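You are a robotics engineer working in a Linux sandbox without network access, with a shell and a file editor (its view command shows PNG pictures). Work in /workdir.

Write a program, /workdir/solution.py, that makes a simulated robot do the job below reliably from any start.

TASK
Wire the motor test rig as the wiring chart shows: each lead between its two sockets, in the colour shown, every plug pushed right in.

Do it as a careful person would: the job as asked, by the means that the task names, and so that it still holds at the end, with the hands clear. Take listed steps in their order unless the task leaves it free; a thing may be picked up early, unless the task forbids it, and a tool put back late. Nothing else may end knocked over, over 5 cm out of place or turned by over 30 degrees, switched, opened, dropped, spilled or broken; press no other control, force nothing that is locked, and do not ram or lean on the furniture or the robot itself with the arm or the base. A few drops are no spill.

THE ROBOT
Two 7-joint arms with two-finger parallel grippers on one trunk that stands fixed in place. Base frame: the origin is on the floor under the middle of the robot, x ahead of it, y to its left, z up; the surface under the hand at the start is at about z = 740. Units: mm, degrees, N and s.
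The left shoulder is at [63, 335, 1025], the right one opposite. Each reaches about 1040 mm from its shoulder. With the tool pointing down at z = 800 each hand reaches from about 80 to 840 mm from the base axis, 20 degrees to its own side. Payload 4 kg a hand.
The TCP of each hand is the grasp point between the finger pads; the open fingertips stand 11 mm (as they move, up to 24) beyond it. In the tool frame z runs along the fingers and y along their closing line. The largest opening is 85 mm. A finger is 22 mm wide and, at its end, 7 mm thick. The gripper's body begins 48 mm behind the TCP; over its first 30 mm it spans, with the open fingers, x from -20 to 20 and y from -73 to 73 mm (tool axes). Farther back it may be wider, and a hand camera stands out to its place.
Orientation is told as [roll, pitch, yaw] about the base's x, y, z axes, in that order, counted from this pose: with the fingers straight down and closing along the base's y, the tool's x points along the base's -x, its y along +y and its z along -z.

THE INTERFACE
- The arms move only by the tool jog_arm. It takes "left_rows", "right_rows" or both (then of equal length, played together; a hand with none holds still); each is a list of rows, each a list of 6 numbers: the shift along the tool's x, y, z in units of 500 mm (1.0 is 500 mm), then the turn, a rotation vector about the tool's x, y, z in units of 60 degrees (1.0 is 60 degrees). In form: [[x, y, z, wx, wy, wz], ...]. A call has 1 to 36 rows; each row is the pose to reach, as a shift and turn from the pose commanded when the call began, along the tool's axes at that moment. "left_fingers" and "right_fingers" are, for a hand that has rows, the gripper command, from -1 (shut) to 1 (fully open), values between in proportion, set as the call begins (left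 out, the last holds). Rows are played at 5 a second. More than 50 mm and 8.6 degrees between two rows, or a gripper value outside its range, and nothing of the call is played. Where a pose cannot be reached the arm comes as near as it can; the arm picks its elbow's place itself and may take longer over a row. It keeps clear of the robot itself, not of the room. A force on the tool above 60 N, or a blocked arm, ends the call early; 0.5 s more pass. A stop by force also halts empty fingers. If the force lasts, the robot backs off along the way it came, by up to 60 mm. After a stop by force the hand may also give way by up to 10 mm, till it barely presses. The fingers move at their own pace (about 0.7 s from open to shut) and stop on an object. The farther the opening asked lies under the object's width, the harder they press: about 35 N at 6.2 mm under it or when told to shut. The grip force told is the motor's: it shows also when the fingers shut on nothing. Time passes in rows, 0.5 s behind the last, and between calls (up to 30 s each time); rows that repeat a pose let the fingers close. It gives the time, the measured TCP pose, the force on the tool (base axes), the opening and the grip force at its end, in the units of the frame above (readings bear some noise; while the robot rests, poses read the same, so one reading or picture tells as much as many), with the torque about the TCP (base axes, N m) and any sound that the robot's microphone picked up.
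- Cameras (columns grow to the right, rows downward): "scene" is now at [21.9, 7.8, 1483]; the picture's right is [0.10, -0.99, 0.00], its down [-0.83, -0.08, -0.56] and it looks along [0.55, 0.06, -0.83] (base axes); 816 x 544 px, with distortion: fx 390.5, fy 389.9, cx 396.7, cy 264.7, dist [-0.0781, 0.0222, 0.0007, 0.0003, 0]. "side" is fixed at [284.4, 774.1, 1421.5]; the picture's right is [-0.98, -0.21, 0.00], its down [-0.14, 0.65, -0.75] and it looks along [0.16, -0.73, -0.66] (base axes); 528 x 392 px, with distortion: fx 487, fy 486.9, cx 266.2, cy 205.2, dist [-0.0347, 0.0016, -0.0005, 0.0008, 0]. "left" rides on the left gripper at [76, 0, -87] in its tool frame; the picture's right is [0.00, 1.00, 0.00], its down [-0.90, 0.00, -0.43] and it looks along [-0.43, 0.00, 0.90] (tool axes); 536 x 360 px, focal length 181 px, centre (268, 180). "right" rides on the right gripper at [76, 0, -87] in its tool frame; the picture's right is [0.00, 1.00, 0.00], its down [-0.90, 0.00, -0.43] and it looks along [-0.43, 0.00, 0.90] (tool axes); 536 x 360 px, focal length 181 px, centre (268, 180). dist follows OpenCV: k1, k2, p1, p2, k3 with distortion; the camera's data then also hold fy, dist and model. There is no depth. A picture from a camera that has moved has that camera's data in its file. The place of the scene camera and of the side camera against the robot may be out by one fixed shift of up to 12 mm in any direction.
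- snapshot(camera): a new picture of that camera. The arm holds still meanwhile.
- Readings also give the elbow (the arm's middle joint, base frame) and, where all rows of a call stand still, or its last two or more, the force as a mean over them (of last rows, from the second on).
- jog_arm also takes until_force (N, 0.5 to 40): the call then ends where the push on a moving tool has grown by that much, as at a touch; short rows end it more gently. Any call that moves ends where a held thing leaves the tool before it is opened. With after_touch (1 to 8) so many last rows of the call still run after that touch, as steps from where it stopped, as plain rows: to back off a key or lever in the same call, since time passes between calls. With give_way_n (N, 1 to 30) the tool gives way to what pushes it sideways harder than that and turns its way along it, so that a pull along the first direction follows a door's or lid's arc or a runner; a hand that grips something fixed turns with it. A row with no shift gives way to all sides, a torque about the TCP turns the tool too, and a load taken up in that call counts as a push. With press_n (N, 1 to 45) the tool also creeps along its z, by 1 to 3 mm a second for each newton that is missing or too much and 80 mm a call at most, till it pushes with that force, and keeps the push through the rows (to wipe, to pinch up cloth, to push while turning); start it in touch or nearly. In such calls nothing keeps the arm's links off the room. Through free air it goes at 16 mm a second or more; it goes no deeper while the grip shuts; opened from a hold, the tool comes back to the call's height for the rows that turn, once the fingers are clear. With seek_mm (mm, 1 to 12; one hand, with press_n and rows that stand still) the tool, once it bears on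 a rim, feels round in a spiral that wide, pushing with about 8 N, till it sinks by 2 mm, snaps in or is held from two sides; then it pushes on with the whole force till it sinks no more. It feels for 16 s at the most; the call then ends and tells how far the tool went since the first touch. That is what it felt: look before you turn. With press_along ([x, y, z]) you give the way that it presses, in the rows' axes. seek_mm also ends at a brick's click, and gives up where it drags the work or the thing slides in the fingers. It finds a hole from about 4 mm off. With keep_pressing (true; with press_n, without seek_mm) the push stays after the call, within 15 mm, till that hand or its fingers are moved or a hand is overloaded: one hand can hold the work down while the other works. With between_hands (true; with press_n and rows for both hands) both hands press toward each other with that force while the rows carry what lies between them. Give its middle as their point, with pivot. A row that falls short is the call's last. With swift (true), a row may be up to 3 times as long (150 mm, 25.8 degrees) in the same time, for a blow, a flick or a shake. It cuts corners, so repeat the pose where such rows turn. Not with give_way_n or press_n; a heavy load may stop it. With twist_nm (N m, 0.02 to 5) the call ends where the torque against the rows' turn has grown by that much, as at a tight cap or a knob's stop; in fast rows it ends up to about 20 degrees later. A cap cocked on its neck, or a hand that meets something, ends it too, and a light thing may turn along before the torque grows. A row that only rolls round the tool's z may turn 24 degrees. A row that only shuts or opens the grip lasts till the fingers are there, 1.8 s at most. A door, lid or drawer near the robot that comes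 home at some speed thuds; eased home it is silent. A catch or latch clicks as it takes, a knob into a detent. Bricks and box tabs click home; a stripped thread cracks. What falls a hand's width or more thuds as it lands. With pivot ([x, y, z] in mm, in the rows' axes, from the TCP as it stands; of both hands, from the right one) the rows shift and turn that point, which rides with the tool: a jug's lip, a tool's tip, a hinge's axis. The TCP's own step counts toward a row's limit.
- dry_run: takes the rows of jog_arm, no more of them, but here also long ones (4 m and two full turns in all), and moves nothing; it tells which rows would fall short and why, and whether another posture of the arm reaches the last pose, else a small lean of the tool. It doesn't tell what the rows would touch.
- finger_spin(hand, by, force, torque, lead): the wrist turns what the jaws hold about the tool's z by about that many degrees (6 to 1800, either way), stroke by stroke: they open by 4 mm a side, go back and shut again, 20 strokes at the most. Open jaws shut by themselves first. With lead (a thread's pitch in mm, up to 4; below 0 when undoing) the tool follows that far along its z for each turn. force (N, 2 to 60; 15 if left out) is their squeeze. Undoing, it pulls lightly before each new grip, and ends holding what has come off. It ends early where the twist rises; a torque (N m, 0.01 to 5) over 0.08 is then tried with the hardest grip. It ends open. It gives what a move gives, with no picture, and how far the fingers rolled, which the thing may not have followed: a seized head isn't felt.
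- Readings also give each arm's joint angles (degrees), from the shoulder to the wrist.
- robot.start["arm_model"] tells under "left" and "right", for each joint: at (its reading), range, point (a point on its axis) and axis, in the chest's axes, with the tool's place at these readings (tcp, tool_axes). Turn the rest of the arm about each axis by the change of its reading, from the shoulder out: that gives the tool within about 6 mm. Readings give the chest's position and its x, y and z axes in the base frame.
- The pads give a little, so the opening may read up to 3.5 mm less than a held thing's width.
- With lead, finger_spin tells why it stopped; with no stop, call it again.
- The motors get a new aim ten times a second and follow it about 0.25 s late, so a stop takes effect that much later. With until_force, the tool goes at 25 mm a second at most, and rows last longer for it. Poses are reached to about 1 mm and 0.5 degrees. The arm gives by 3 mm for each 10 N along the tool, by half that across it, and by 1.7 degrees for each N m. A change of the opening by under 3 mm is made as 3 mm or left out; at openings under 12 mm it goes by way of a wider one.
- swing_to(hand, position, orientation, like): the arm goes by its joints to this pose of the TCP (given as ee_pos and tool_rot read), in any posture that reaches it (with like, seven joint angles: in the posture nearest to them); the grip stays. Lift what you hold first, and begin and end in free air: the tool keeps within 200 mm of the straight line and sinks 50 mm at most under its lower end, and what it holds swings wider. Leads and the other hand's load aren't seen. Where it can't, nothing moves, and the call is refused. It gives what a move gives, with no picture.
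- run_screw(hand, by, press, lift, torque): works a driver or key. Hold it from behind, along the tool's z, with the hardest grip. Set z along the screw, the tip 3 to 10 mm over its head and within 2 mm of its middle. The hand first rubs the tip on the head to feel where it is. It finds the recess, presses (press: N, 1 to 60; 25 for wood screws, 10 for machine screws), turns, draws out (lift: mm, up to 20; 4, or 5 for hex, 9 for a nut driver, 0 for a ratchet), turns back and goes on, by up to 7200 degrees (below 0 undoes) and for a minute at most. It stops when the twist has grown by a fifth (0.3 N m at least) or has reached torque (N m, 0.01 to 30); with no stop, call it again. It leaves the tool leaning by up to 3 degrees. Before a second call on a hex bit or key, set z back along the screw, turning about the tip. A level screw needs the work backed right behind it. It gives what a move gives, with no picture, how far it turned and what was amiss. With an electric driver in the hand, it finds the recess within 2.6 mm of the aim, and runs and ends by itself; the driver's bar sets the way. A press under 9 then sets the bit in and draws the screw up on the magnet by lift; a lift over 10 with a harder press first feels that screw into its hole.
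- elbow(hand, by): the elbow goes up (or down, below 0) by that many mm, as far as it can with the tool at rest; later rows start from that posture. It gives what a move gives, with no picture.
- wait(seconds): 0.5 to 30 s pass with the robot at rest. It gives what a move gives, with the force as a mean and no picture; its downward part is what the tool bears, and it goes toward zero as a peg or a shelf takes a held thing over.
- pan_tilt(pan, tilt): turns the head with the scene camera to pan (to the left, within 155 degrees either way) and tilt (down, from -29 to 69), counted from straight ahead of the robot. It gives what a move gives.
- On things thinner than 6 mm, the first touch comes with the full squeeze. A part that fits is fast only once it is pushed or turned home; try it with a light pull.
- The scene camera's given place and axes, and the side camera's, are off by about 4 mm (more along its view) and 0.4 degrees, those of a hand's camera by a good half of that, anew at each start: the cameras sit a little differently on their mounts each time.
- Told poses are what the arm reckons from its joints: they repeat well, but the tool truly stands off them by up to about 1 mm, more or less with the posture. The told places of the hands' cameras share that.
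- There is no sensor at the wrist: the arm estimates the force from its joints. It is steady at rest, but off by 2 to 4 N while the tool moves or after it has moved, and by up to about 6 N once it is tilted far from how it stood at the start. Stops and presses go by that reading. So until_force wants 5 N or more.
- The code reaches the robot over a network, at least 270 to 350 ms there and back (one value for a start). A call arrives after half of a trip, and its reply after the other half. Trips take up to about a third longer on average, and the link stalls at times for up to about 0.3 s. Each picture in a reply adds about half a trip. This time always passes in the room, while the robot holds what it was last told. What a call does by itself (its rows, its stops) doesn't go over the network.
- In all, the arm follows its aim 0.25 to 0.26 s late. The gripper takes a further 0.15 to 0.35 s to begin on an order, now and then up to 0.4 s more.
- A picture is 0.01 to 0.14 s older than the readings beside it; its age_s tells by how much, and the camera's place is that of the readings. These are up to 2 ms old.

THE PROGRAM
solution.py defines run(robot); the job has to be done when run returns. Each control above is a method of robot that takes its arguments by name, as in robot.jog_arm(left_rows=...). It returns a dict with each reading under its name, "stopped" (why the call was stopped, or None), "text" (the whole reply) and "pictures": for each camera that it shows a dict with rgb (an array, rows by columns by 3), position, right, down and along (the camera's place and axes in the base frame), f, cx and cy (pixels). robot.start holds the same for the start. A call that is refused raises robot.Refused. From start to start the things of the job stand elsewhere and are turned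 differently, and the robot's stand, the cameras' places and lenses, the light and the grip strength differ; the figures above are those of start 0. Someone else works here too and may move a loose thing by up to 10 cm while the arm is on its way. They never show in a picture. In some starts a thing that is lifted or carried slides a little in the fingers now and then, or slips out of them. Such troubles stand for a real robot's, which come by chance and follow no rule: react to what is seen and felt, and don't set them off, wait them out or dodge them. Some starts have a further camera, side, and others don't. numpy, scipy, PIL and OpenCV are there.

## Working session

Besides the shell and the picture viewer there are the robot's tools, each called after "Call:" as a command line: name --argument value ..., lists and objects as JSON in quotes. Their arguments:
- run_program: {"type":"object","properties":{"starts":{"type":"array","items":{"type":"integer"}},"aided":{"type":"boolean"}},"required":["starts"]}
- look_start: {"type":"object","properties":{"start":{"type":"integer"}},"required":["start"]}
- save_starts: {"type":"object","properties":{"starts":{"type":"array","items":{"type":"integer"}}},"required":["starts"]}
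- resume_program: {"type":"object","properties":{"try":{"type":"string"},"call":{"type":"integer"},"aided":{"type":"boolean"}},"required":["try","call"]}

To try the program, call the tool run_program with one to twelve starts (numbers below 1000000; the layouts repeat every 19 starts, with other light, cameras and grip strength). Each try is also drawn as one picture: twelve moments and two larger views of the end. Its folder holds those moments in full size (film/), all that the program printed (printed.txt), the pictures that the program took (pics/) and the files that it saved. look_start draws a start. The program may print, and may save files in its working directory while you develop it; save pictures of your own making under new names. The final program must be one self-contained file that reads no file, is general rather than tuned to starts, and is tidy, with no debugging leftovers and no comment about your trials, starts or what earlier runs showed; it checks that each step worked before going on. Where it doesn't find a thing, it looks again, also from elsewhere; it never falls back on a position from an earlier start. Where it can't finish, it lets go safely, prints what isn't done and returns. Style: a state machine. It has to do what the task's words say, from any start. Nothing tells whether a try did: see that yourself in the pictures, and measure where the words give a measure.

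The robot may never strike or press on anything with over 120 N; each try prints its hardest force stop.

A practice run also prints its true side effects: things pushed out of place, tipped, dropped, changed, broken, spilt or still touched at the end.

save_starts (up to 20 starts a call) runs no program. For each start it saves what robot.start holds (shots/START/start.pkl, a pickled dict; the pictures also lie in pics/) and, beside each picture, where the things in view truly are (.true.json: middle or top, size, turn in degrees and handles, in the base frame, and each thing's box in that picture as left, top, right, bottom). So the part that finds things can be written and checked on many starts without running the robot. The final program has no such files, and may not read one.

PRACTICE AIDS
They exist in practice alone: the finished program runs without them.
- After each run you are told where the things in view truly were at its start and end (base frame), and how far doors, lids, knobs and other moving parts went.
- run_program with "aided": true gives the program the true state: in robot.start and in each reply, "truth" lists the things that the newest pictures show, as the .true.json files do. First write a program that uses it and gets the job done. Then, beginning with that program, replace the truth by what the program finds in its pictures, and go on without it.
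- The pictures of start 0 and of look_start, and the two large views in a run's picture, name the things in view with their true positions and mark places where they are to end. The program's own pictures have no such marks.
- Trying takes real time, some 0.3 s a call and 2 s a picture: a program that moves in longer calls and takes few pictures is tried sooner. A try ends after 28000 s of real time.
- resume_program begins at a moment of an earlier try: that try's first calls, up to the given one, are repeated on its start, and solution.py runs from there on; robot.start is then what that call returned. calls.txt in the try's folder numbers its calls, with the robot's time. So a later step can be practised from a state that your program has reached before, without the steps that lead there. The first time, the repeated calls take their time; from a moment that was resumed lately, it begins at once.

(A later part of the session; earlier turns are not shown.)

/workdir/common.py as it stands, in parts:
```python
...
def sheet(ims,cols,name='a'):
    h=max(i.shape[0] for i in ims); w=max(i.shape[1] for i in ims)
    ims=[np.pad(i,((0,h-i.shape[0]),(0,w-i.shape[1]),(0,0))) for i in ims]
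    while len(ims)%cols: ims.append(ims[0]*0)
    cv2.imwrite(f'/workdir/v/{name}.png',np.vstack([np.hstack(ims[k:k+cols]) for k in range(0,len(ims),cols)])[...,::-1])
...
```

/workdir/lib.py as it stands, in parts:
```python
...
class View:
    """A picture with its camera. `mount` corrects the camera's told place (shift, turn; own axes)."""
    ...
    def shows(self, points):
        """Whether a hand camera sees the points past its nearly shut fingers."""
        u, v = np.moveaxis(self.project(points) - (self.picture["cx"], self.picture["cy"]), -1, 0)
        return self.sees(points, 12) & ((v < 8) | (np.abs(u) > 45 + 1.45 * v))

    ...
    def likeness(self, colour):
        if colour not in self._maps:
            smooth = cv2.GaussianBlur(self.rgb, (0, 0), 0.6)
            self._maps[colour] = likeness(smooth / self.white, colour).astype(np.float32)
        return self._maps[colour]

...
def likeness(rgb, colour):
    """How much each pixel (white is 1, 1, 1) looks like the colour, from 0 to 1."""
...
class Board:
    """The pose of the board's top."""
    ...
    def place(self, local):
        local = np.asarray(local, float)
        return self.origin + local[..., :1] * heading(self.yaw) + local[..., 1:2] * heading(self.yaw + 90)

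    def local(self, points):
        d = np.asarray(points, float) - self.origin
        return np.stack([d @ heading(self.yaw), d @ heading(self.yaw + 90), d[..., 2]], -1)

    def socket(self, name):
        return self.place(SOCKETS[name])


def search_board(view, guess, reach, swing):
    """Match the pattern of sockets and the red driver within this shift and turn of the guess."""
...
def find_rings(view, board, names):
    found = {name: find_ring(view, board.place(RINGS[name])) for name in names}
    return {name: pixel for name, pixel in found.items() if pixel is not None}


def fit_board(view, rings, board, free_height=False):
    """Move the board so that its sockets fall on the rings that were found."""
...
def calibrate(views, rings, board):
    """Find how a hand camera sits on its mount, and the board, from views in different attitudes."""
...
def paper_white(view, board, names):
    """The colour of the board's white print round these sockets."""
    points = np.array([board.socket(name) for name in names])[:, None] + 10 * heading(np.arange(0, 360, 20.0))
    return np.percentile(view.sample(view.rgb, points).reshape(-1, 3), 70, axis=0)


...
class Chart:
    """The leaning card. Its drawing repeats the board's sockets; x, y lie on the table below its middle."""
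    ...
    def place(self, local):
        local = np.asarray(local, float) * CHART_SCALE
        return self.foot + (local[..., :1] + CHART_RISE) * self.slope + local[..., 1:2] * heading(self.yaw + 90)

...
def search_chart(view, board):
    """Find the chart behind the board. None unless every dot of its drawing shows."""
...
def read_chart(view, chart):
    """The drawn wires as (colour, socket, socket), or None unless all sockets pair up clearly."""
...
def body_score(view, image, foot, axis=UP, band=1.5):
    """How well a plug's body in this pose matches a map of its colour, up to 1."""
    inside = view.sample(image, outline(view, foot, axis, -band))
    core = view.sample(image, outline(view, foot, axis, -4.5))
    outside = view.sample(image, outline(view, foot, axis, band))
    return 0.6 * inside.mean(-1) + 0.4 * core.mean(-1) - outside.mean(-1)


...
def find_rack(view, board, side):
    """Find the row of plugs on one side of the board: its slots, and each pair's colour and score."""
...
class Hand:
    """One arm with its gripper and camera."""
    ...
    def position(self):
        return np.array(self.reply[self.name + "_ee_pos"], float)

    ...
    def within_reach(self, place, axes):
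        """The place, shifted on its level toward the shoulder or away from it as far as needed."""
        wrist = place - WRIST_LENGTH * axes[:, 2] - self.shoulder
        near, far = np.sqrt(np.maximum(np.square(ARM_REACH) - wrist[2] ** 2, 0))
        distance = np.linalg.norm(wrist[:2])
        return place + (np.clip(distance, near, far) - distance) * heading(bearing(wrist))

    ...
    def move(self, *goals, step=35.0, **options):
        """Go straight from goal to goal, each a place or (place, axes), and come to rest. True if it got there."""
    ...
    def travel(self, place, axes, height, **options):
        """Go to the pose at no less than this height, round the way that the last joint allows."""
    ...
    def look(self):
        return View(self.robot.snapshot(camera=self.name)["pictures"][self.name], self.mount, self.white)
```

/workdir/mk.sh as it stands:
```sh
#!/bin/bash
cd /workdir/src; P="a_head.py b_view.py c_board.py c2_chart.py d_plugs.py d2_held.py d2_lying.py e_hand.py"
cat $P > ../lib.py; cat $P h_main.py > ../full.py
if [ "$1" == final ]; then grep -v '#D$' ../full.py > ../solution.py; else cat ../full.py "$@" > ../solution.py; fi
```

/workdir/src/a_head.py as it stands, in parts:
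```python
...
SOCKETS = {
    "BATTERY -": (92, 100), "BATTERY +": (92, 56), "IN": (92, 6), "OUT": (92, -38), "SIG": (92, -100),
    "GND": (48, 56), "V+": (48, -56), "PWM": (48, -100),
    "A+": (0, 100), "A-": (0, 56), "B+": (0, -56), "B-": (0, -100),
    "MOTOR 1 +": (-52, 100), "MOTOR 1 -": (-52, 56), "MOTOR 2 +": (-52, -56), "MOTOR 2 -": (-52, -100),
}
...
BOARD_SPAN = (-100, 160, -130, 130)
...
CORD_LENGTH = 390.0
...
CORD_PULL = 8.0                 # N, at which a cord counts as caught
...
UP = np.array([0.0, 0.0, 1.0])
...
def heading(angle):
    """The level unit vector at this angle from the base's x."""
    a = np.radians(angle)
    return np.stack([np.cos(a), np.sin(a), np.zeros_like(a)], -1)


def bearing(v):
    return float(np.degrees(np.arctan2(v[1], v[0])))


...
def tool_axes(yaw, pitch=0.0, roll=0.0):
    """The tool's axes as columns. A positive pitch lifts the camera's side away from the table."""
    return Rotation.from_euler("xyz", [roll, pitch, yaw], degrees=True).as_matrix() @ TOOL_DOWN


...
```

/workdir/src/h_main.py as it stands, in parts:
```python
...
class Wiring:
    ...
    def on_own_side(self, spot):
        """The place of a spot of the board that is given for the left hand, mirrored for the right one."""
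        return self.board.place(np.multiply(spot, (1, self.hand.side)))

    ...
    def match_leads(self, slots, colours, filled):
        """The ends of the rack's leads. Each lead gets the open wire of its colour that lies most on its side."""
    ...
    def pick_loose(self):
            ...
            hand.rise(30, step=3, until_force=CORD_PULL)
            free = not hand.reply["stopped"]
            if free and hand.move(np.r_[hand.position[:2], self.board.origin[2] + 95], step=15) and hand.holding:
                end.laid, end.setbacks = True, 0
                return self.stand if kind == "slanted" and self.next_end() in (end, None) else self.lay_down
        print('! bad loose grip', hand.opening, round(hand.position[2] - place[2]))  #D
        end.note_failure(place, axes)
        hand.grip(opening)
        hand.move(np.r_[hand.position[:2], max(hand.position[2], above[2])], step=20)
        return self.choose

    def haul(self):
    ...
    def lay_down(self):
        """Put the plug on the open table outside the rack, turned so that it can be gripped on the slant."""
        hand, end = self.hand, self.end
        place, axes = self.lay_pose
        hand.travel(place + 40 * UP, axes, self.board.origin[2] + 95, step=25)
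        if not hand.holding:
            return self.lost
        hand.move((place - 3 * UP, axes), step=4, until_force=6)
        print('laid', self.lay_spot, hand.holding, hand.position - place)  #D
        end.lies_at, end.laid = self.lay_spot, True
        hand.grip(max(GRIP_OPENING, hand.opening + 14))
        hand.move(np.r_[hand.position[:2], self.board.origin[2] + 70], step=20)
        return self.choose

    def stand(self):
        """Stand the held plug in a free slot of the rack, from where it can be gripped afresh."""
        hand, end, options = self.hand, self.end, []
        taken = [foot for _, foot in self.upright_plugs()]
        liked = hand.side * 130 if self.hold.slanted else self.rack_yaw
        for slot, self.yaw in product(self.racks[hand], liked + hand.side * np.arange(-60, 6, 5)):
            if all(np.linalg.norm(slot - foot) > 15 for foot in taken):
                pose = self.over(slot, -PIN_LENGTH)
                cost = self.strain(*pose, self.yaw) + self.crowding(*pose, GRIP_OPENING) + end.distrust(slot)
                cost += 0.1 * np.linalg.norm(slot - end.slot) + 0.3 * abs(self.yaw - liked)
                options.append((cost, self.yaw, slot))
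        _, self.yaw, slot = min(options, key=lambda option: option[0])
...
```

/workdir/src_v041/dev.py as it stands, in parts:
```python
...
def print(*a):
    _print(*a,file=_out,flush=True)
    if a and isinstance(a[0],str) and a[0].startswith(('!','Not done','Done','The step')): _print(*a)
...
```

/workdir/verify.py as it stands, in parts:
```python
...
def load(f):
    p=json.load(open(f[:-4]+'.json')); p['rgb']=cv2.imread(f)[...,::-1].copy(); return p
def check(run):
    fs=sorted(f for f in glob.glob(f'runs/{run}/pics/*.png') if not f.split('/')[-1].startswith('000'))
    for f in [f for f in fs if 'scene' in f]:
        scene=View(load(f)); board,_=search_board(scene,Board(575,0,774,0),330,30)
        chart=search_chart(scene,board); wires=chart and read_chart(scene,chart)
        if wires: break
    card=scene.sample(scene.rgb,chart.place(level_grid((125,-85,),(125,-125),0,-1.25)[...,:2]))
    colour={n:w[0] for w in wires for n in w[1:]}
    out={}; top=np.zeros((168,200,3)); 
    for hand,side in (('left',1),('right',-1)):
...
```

View /workdir/v/b.png

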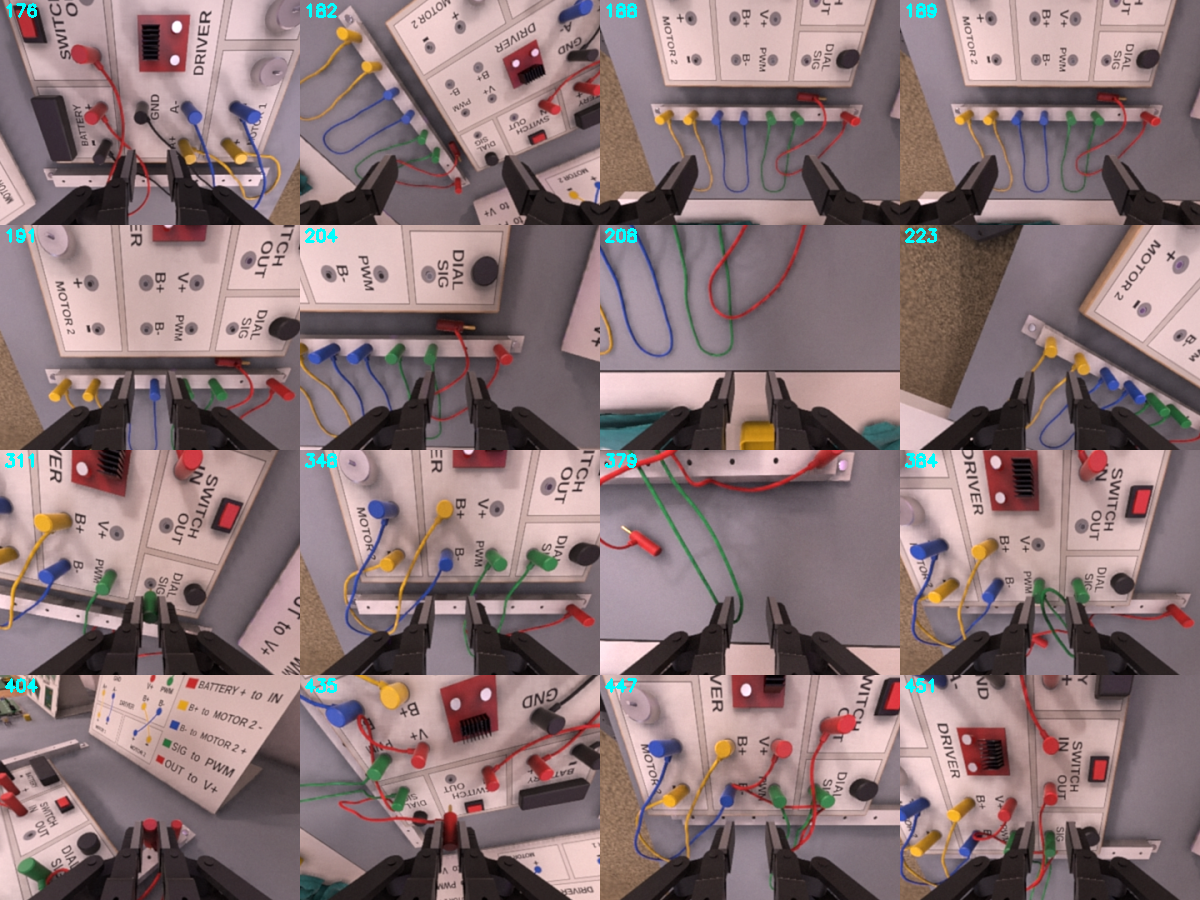

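View /workdir/runs/041_start495/film.png

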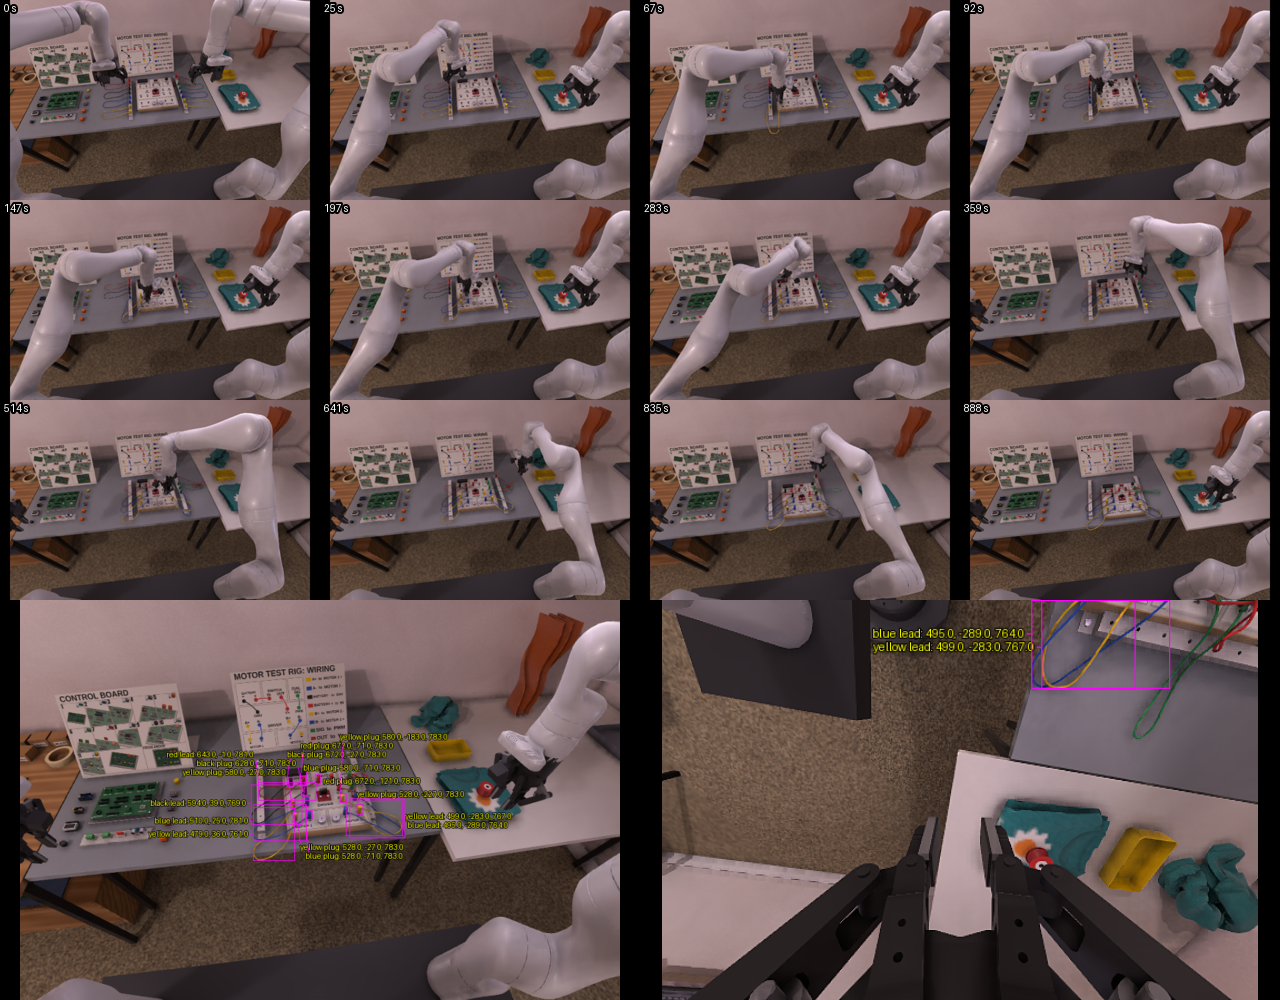

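```bash
cd /workdir && cat > t18.py <<'E'
from verify import *
np.set_printoptions(suppress=True,precision=1,linewidth=200)
run='041_start495'
fs=sorted(f for f in glob.glob(f'runs/{run}/pics/*.png') if not f.split('/')[-1].startswith('000'))
hs=[f for f in fs if 'right' in f]; views=[View(load(f)) for f in hs[:4]]; rings=[]; b=Board(632,-97,774,0); free=[n for n in SOCKETS if SOCKETS[n][1]<0]
for v in views:
    g,_=search_board(v,b,*((12,1.5) if any(rings) else (110,9))); found=find_rings(v,g,free)
    if len(found)>=3: b=fit_board(v,found,g,True)
    rings.append(find_rings(v,b,free))
mount,b=calibrate(views,rings,b); white=paper_white(views[0],b,rings[0]); print('before',b.pose)
b2=Board(580,-127,b.origin[2],0)
for f in hs:
    n=int(f.split('/')[-1][:3])
    if 308<n<420:
        v=View(load(f),mount,white); print(n,len(find_rings(v,b,['V+','OUT'])),len(find_rings(v,b2,['V+','OUT'])),end=' | ')
v=View(load([f for f in hs if '384_' in f][0]),mount,white); b2=fit_board(v,find_rings(v,b2,['V+','OUT']),b2); print('\nafter',b2.pose)
col={'OUT':'red','SIG':'green','V+':'red','PWM':'green','B+':'yellow','B-':'blue','MOTOR 2 +':'blue','MOTOR 2 -':'yellow'}
last=[View(load(f),mount,white) for f in hs[-4:]]
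for n,c in col.items():
    foot=b2.socket(n); vs=[v for v in last if v.shows(foot) and v.shows(foot+32*UP)]
    g=np.stack(np.meshgrid(np.arange(-2,2.1,.5),np.arange(-2,2.1,.5),np.arange(-4,10.1,.5),indexing='ij'),-1).reshape(-1,3)
    sc=np.mean([body_score(v,v.likeness(c),foot+g,band=1.0) for v in vs],0); w=np.clip(sc-sc.max()+0.02,0,None); print(n,c,round((w@g/w.sum())[2],1),round(sc.max(),2),end='; ')
ims=[]
for n in (351,355,359,373,375,377,379,386):
    im=load([f for f in hs if f'/{n}_' in f][0])['rgb'][:230,60:476]; im=cv2.resize(np.clip(im*1.3,0,255).astype(np.uint8),None,fx=.72,fy=.72,interpolation=cv2.INTER_AREA); cv2.putText(im,str(n),(4,160),0,.55,(0,255,255),2); ims.append(im)
sheet(ims,4)
E
python t18.py; echo; awk '$2>640 && $2<800 {printf "%s:%s%s ",$1,$2,substr($4,1,1)}' runs/041_start495/calls.txt; ls runs/041_start495/film
```

```text
before [636.8 -93.5 773.4   0. ]
309 2 0 | 311 2 0 | 319 0 0 | 321 0 0 | 323 0 0 | 325 0 0 | 327 0 0 | 330 0 0 | 332 0 0 | 334 0 0 | 336 0 0 | 338 0 0 | 348 2 0 | 351 2 0 | 353 0 0 | 355 0 0 | 357 0 0 | 359 0 0 | 373 0 0 | 375 0 0 | 377 0 0 | 379 0 0 | 384 0 2 | 386 0 2 | 388 0 0 | 391 0 0 | 393 0 0 | 395 0 0 | 404 0 2 | 412 0 0 | 414 0 0 | 419 0 2 | 
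after [ 580.5 -127.5  773.4    0. ]
OUT red -0.5 0.79; SIG green -0.6 0.68; V+ red -0.9 0.67; PWM green 0.1 0.77; B+ yellow -1.2 0.69; B- blue -0.3 0.71; MOTOR 2 + blue -0.9 0.8; MOTOR 2 - yellow -0.7 0.64; 
286:641.1j 287:641.4s 288:644.7j 289:645.0s 290:647.4j 291:647.7s 292:649.9j 293:650.1s 294:652.5j 295:652.8s 296:655.6j 297:659.2j 298:661.8j 299:663.8j 300:665.2j 301:667.1j 302:669.1j 303:671.2j 304:673.8j 305:674.1s 306:676.5j 307:677.0s 308:680.1j 309:680.4s 310:682.8j 311:683.1s 312:685.3j 313:685.6s 314:687.9j 315:688.2s 316:690.6j 317:694.3j 318:696.9j 319:698.3j 320:700.1j 321:703.4j 322:705.8j 323:709.8j 324:713.0j 325:714.5j 326:716.5j 327:720.6j 328:720.9s 329:723.1j 330:723.4s 331:725.5j 332:725.8s 333:728.5j 334:728.8s 335:734.1j 336:735.2j 337:736.6j 338:741.8j 339:742.1s 340:744.5j 341:744.9s 342:748.5j 343:748.8s 344:751.3j 345:751.6s 346:753.8j 347:754.1s 348:757.3j 349:757.6s 350:763.0j 351:766.6j 352:769.2j 353:770.7j 354:772.3j 355:775.5j 356:777.7j 357:782.9j 358:783.2s 359:785.4j 360:788.0j 361:789.6j 362:791.5j 363:794.1j 364:797.9j 365:798.2s 00_0s.png
01_25s.png
02_67s.png
03_92s.png
04_147s.png
05_197s.png
06_283s.png
07_359s.png
08_514s.png
09_641s.png
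10_835s.png
11_888s.png
```

View /workdir/v/a.png

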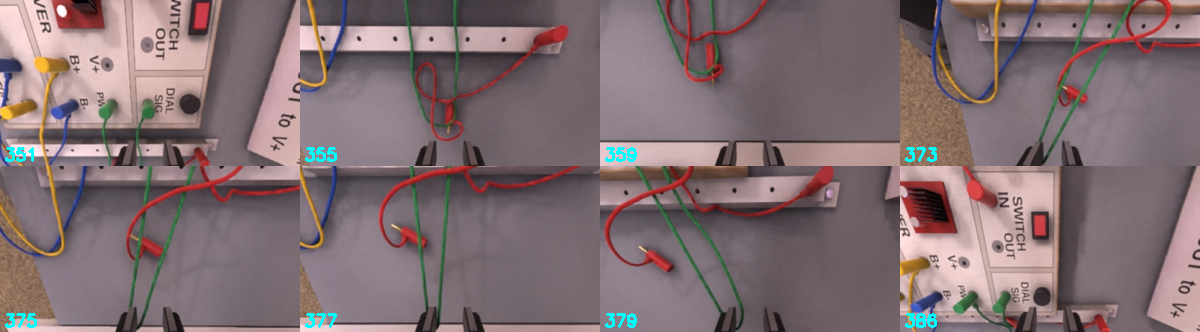

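```bash
cd /workdir && cat > src/p1.py <<'E'
def run(robot):
    np.set_printoptions(suppress=True,precision=1,linewidth=200)
    hand=Hand(robot,'right'); print(hand.position,hand.reply['right_tool_rot'],hand.opening)
    hand.look(); robot.snapshot(camera='scene')
    p0=hand.position; goal=np.array([574,-406,844.]); out=[]
    hand.travel(p0,tool_axes(-90),p0[2],opening=27,until_force=8); print('turn',hand.reply['stopped'])
    for k in range(1,11):
        hand.move(p0+(goal-p0)*k/10,step=5); out.append('%s F%s'%(hand.position.round()[:2],np.array(hand.reply['right_wrist_force'])))
    print(' '.join(out)); hand.look()
E
./mk.sh p1.py; python -c "import solution"
```

```text
(no output)
```

Call:
resume_program --try "041_start495" --call 326

```text
start 495: the program ran to its end; ended at 738 s after 14 calls; force stops 0; side effects: none; picture: runs/042_start495/film.png
truly, at the start (base frame, mm): yellow lead middle [546.0, 183.0, 748.0]; yellow plug middle [526.0, 80.0, 766.0], turned 90.0 degrees; yellow plug middle [566.0, 80.0, 766.0], turned 90.0 degrees; blue lead middle [626.0, 183.0, 748.0]; blue plug middle [606.0, 80.0, 766.0], turned 90.0 degrees; blue plug middle [646.0, 80.0, 766.0], turned 90.0 degrees; black lead middle [706.0, 183.0, 748.0]; black plug middle [686.0, 80.0, 766.0], turned 90.0 degrees; black plug middle [726.0, 80.0, 766.0], turned 90.0 degrees; red lead middle [786.0, 183.0, 748.0]; red plug middle [766.0, 80.0, 766.0], turned 90.0 degrees; red plug middle [806.0, 80.0, 766.0], turned 90.0 degrees; yellow lead middle [546.0, -372.0, 748.0]; yellow plug middle [526.0, -270.0, 766.0], turned -90.0 degrees; yellow plug middle [566.0, -270.0, 766.0], turned -90.0 degrees; blue lead middle [626.0, -373.0, 748.0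]
truly, at the end (base frame, mm): yellow lead middle [538.0, 63.0, 762.0]; yellow plug middle [584.0, -1.0, 783.0], turned 151.0 degrees; yellow plug middle [636.0, -8.0, 783.0], turned 154.0 degrees; blue lead middle [574.0, 52.0, 781.0]; blue plug middle [579.0, -45.0, 783.0], turned 112.0 degrees; blue plug middle [630.0, -52.0, 783.0], turned 110.0 degrees; black lead middle [649.0, 51.0, 770.0]; black plug middle [678.0, -58.0, 783.0], turned 112.0 degrees; black plug middle [727.0, -20.0, 783.0], turned 114.0 degrees; red lead middle [707.0, 9.0, 783.0]; red plug middle [721.0, -63.0, 783.0], turned 107.0 degrees; red plug middle [715.0, -113.0, 783.0], turned 119.0 degrees; yellow lead middle [522.0, -252.0, 768.0]; yellow plug middle [559.0, -200.0, 783.0], turned -163.0 degrees; yellow plug middle [616.0, -163.0, 783.0], turned -137.0 degrees; blue lead middle [520.0, -260.0, 767.0]
[ 614.6 -367.1  843. ] [0.2, 0.2, -25.5] 26.5
turn None
[ 611. -371.] F[ 1.4 -0.2 -3.2] [ 606. -374.] F[ 0.7 -0.6 -2.3] [ 603. -378.] F[ 0.  -0.4 -1.1] [ 598. -383.] F[-0.8 -0.5 -0.5] [ 594. -386.] F[-0.2 -0.3 -0.8] [ 590. -391.] F[-2.2  0.6 -0.2] [ 586. -394.] F[-1.1  0.4 -1.8] [ 582. -398.] F[-0.6  0.5 -1.6] [ 578. -402.] F[-0.8  0.3 -1.5] [ 574. -406.] F[-1.5  0.2 -1.5]
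```

```bash
cd /workdir && ls runs/042_start495/pics | grep png | tr '\n' ' '; python - <<'E'
import cv2,glob,numpy as np
from common import sheet
fs=[f for f in sorted(glob.glob('runs/042_start495/pics/*.png')) if '/000' not in f]
ims=[]
for f in fs:
    im=cv2.imread(f)[...,::-1]
    im=cv2.resize(im[190:370,380:620],None,fx=5/3,fy=5/3,interpolation=cv2.INTER_CUBIC) if 'scene' in f else im[:300,68:468]
    ims.append(np.clip(im*1.45,0,255).astype(np.uint8))
sheet(ims,3)
E
```

```text
373_right.png 374_scene.png 386_right.png 
```

View /workdir/v/a.png

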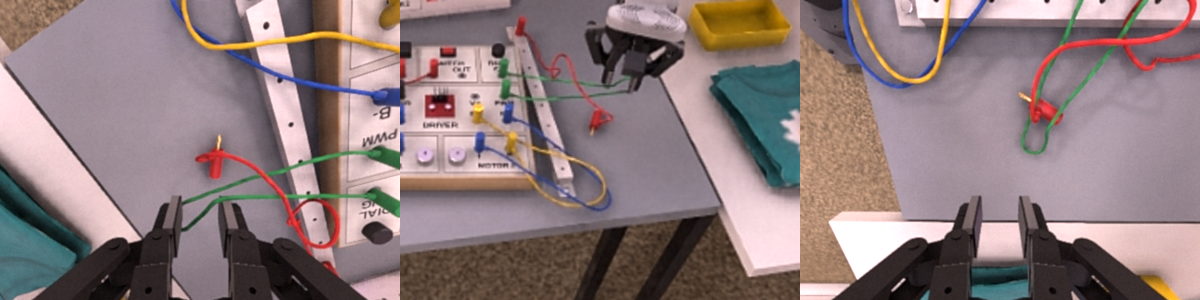

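```bash
cd /workdir && cat > src/p1.py <<'E'
def run(robot):
    np.set_printoptions(suppress=True,precision=1,linewidth=200)
    hand=Hand(robot,'right'); print(hand.position,hand.reply['right_tool_rot'],hand.opening,hand.reply['right_wrist_force'])
    hand.look(); robot.snapshot(camera='scene')
    p0=hand.position; goal=np.array([600,-400,p0[2]]); out=[]
    for k in range(1,11):
        hand.move(p0+(goal-p0)*k/10,step=5); out.append('%s F%s'%(hand.position.round()[:2],np.array(hand.reply['right_wrist_force'])))
    print(' '.join(out)); hand.look(); robot.snapshot(camera='scene')
E
./mk.sh p1.py; python -c "import solution"; cat > pp.py <<'E'
import cv2,glob,sys,numpy as np
from common import sheet
ims=[]
for r in sys.argv[2:]:
  for f in [f for f in sorted(glob.glob(f'runs/{r}/pics/*.png')) if '/000' not in f]:
    im=cv2.imread(f)[...,::-1]
    im=cv2.resize(im[150:375,380:680],None,fx=1,fy=1) if 'scene' in f else cv2.resize(im[:300,68:468],(300,225),interpolation=cv2.INTER_AREA)
    ims.append(np.clip(im*1.45,0,255).astype(np.uint8))
sheet(ims,int(sys.argv[1]))
E
```

```text
(no output)
```

Call:
resume_program --try "041_start495" --call 322

```text
start 495: the program ran to its end; ended at 726 s after 14 calls; force stops 0; side effects: wr red7 a is still touched; wr green6 lead is still touched; wr red7 lead is still touched; picture: runs/043_start495/film.png
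truly, at the start (base frame, mm): yellow lead middle [546.0, 183.0, 748.0]; yellow plug middle [526.0, 80.0, 766.0], turned 90.0 degrees; yellow plug middle [566.0, 80.0, 766.0], turned 90.0 degrees; blue lead middle [626.0, 183.0, 748.0]; blue plug middle [606.0, 80.0, 766.0], turned 90.0 degrees; blue plug middle [646.0, 80.0, 766.0], turned 90.0 degrees; black lead middle [706.0, 183.0, 748.0]; black plug middle [686.0, 80.0, 766.0], turned 90.0 degrees; black plug middle [726.0, 80.0, 766.0], turned 90.0 degrees; red lead middle [786.0, 183.0, 748.0]; red plug middle [766.0, 80.0, 766.0], turned 90.0 degrees; red plug middle [806.0, 80.0, 766.0], turned 90.0 degrees; yellow lead middle [546.0, -372.0, 748.0]; yellow plug middle [526.0, -270.0, 766.0], turned -90.0 degrees; yellow plug middle [566.0, -270.0, 766.0], turned -90.0 degrees; blue lead middle [626.0, -373.0, 748.0]
truly, at the end (base frame, mm): yellow lead middle [489.0, 36.0, 762.0]; yellow plug middle [539.0, -27.0, 783.0], turned 159.0 degrees; yellow plug middle [591.0, -27.0, 783.0], turned 161.0 degrees; blue lead middle [522.0, 25.0, 781.0]; blue plug middle [539.0, -71.0, 783.0], turned 119.0 degrees; blue plug middle [591.0, -71.0, 783.0], turned 117.0 degrees; black lead middle [603.0, 37.0, 770.0]; black plug middle [639.0, -71.0, 783.0], turned 120.0 degrees; black plug middle [683.0, -27.0, 783.0], turned 121.0 degrees; red lead middle [660.0, -1.0, 784.0]; red plug middle [683.0, -71.0, 783.0], turned 115.0 degrees; red plug middle [683.0, -121.0, 783.0], turned 127.0 degrees; yellow lead middle [508.0, -281.0, 766.0]; yellow plug middle [539.0, -227.0, 783.0], turned -156.0 degrees; yellow plug middle [591.0, -183.0, 783.0], turned -130.0 degrees; blue lead middle [507.0, -289.0, 764.0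]
[ 706.9 -355.2  868.2] [0.2, 0.3, -95.0] 12.9 [-1.4, 2.1, -2.5]
[ 696. -359.] F[-1.2  3.4 -3.8] [ 686. -362.] F[-0.1  4.1 -4.2] [ 675. -363.] F[ 2.5  8.9 -6.8] [ 664. -374.] F[ 2.9 10.5 -8. ] [ 654. -378.] F[ 3.5 10.7 -7.8] [ 643. -382.] F[ 4.7 10.2 -7.3] [ 632. -383.] F[ 6.5 12.1 -8.3] [ 624. -384.] F[ 12.4  21.4 -11.9] [ 611. -393.] F[ 12.8  24.7 -13.9] [ 601. -397.] F[ 13.2  28.3 -15.3]
```

```bash
cd /workdir && python pp.py 4 043_start495
```

```text
(no output)
```

View /workdir/v/a.png

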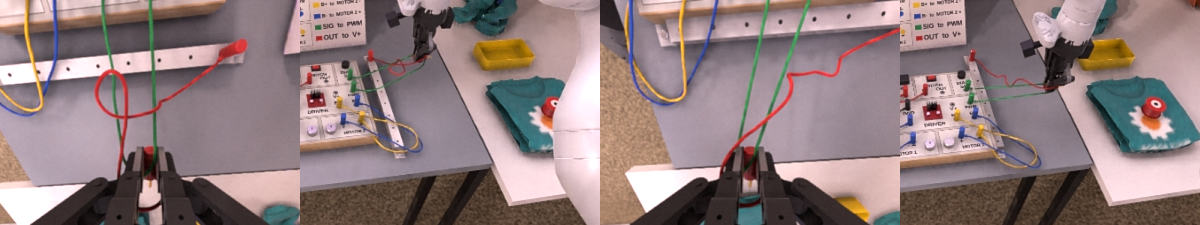

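```bash
cd /workdir && python - <<'E'
p='/workdir/src/h_main.py'; s=open(p).read()
def rep(a,b):
    global s
    assert s.count(a)==1,a
    s=s.replace(a,b)
rep('''        hand.move(np.r_[hand.position[:2], max(hand.position[2], above[2])], step=20)
        return self.choose
''','''        hand.move(np.r_[hand.position[:2], max(hand.position[2], above[2])], step=20)
        return self.shed
''')
rep('''        hand.travel(place + 40 * UP, axes, self.board.origin[2] + 95, step=25)
        if not hand.holding:
            return self.lost
''','''        hand.travel(place + 40 * UP, axes, self.board.origin[2] + 95, step=25, until_force=CORD_PULL)
        if not hand.holding:
            return self.lost
        if hand.reply["stopped"]:   # a lead has come along and pulls: give it slack, and go no farther
            print('! lay pulled', hand.position.round(), place.round(), hand.reply[hand.name + "_wrist_force"])  #D
            hand.move((hand.position + 30 * heading(bearing(self.board.origin - hand.position)), axes))
            shift = (hand.position - place) * (1, 1, 0)
            place, self.lay_spot = place + shift, self.lay_spot + shift
''')
rep('''        hand.move(np.r_[hand.position[:2], self.board.origin[2] + 70], step=20)
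        return self.choose

''','''        hand.move(np.r_[hand.position[:2], self.board.origin[2] + 70], step=20)
        return self.shed

    def shed(self):
        """Rise over the board's side, so that a lead that hangs on a finger slides off and can't drag the board."""
        hand = self.hand
        spot = self.on_own_side((np.clip(self.board.local(hand.position)[0], -50, 90), BOARD_SPAN[3]))
        low = hand.within_reach(np.r_[spot[:2], hand.position[2]], hand.axes)
        hand.move(low, hand.within_reach(spot + 0.6 * CORD_LENGTH * UP, hand.axes), step=20, until_force=CORD_PULL)
        print('! shed', hand.reply["stopped"], hand.position.round())  #D
        self.robot.snapshot(camera='scene')  #D
        return self.choose

''')
open(p,'w').write(s)
E
./mk.sh dev.py; cat > mkres.py <<'E'
from verify import *
run='041_start495'
fs=sorted(f for f in glob.glob(f'runs/{run}/pics/*.png') if not f.split('/')[-1].startswith('000'))
v=View(load([f for f in fs if 'scene' in f][0])); b,_=search_board(v,Board(575,0,774,0),330,30); c=search_chart(v,b); w=read_chart(v,c)
hs=[f for f in fs if 'right' in f]; views=[View(load(f)) for f in hs[:4]]; rings=[]; free=[n for n in SOCKETS if SOCKETS[n][1]<0]
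for v in views:
    g,_=search_board(v,b,*((12,1.5) if any(rings) else (110,9))); found=find_rings(v,g,free)
    if len(found)>=3: b=fit_board(v,found,g,True)
    rings.append(find_rings(v,b,free))
mount,b=calibrate(views,rings,b); white=paper_white(views[0],b,rings[0]); slots,cols,sc=find_rack(View(load(hs[4]),mount,white),b,-1)
L=lambda a:np.round(a,2).tolist()
open('src/res.py','w').write(f'''# dev only: go on from a moment of try {run}
_W3=Wiring
class Wiring(_W3):
    def study_chart(self):
        self.board=Board(*{L(b.pose)}); self.chart=Chart(*{L(c.foot)},{c.yaw:.2f},{c.lean:.2f}); self.wires={[tuple(map(str,x)) for x in w]}
        for hand,a,b,cols in zip(self.hands,([526,80,757.6],{L(slots[0])}),([806,80,757.6],{L(slots[-1])}),(['yellow','blue','black','red'],{cols})):
            hand.mount,hand.white=np.array({L(mount)}),np.array({L(white)}); self.hand=hand
            self.racks[hand]=np.linspace(a,b,8); self.ends+=self.match_leads(self.racks[hand],cols,np.ones(8,bool))
        self.unsurveyed=[]
        for e in self.ends: e.done=e.socket not in('OUT','V+'); e.standing=e.socket=='OUT'
        e=self.end=self.ends[-2]; assert e.socket=='V+'
        hand.shut=hand.opening<14; e.tries=2; e.laid=True; e.lies_at=np.array([707,-355,746.])
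        if hand.holding:
            self.lay_spot=np.array([612,-385,746.]); self.lay_pose=np.array([614.6,-385,764.]),tool_axes(-25.5)
            return self.lay_down
        return self.shed if hand.position[0]<640 else self.choose
''')
E
python mkres.py; ./mk.sh res.py dev.py; python -c "import solution"
```

```text
(no output)
```

Call:
resume_program --try "041_start495" --call 322

```text
start 495: the program ran to its end; ended at 877 s after 74 calls; force stops 0; side effects: none; picture: runs/044_start495/film.png
truly, at the start (base frame, mm): yellow lead middle [546.0, 183.0, 748.0]; yellow plug middle [526.0, 80.0, 766.0], turned 90.0 degrees; yellow plug middle [566.0, 80.0, 766.0], turned 90.0 degrees; blue lead middle [626.0, 183.0, 748.0]; blue plug middle [606.0, 80.0, 766.0], turned 90.0 degrees; blue plug middle [646.0, 80.0, 766.0], turned 90.0 degrees; black lead middle [706.0, 183.0, 748.0]; black plug middle [686.0, 80.0, 766.0], turned 90.0 degrees; black plug middle [726.0, 80.0, 766.0], turned 90.0 degrees; red lead middle [786.0, 183.0, 748.0]; red plug middle [766.0, 80.0, 766.0], turned 90.0 degrees; red plug middle [806.0, 80.0, 766.0], turned 90.0 degrees; yellow lead middle [546.0, -372.0, 748.0]; yellow plug middle [526.0, -270.0, 766.0], turned -90.0 degrees; yellow plug middle [566.0, -270.0, 766.0], turned -90.0 degrees; blue lead middle [626.0, -373.0, 748.0]
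truly, at the end (base frame, mm): yellow lead middle [531.0, 66.0, 762.0]; yellow plug middle [584.0, 7.0, 783.0], turned 159.0 degrees; yellow plug middle [636.0, 7.0, 783.0], turned 161.0 degrees; blue lead middle [567.0, 59.0, 781.0]; blue plug middle [584.0, -37.0, 783.0], turned 119.0 degrees; blue plug middle [636.0, -37.0, 783.0], turned 117.0 degrees; black lead middle [641.0, 66.0, 769.0]; black plug middle [684.0, -37.0, 783.0], turned 120.0 degrees; black plug middle [728.0, 7.0, 782.0], turned 122.0 degrees; red lead middle [708.0, 33.0, 784.0]; red plug middle [728.0, -37.0, 783.0], turned 115.0 degrees; red plug middle [728.0, -87.0, 783.0], turned 126.0 degrees; yellow lead middle [552.0, -247.0, 768.0]; yellow plug middle [584.0, -193.0, 783.0], turned -156.0 degrees; yellow plug middle [636.0, -149.0, 783.0], turned -130.0 degrees; blue lead middle [552.0, -257.0, 768.0]
! lay pulled [ 680. -357.  866.] [ 615. -385.  764.] [0.8, 1.9, -3.0]
! shed None [ 676. -224. 1007.]
! V+ slanted
! stood V+ 19
Done: every lead is wired.
```

Call:
resume_program --try "041_start495" --call 326

```text
start 495: the program ran to its end; ended at 1159 s after 181 calls; force stops 0; side effects: none; picture: runs/045_start495/film.png
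truly, at the start (base frame, mm): yellow lead middle [546.0, 183.0, 748.0]; yellow plug middle [526.0, 80.0, 766.0], turned 90.0 degrees; yellow plug middle [566.0, 80.0, 766.0], turned 90.0 degrees; blue lead middle [626.0, 183.0, 748.0]; blue plug middle [606.0, 80.0, 766.0], turned 90.0 degrees; blue plug middle [646.0, 80.0, 766.0], turned 90.0 degrees; black lead middle [706.0, 183.0, 748.0]; black plug middle [686.0, 80.0, 766.0], turned 90.0 degrees; black plug middle [726.0, 80.0, 766.0], turned 90.0 degrees; red lead middle [786.0, 183.0, 748.0]; red plug middle [766.0, 80.0, 766.0], turned 90.0 degrees; red plug middle [806.0, 80.0, 766.0], turned 90.0 degrees; yellow lead middle [546.0, -372.0, 748.0]; yellow plug middle [526.0, -270.0, 766.0], turned -90.0 degrees; yellow plug middle [566.0, -270.0, 766.0], turned -90.0 degrees; blue lead middle [626.0, -373.0, 748.0]
truly, at the end (base frame, mm): yellow lead middle [538.0, 63.0, 762.0]; yellow plug middle [584.0, -1.0, 783.0], turned 151.0 degrees; yellow plug middle [636.0, -8.0, 783.0], turned 154.0 degrees; blue lead middle [574.0, 52.0, 781.0]; blue plug middle [579.0, -45.0, 783.0], turned 112.0 degrees; blue plug middle [630.0, -52.0, 783.0], turned 110.0 degrees; black lead middle [649.0, 51.0, 770.0]; black plug middle [678.0, -58.0, 783.0], turned 113.0 degrees; black plug middle [727.0, -20.0, 783.0], turned 114.0 degrees; red lead middle [707.0, 9.0, 783.0]; red plug middle [721.0, -64.0, 783.0], turned 108.0 degrees; red plug middle [715.0, -113.0, 783.0], turned 119.0 degrees; yellow lead middle [522.0, -252.0, 768.0]; yellow plug middle [559.0, -200.0, 783.0], turned -163.0 degrees; yellow plug middle [616.0, -163.0, 783.0], turned -137.0 degrees; blue lead middle [520.0, -260.0, 767.0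]
! shed None [ 614. -225. 1007.]
! V+ slanted
! bad loose grip 13.6 101
! shed None [ 611. -234. 1009.]
! V+ slanted
! bad loose grip 13.6 102
! shed None [ 611. -260. 1009.]
! haul V+ None
! stood OUT 15
! V+ across
! shed None [ 697. -248. 1007.]
! V+ slanted
! stood V+ 19
Done: every lead is wired.
```

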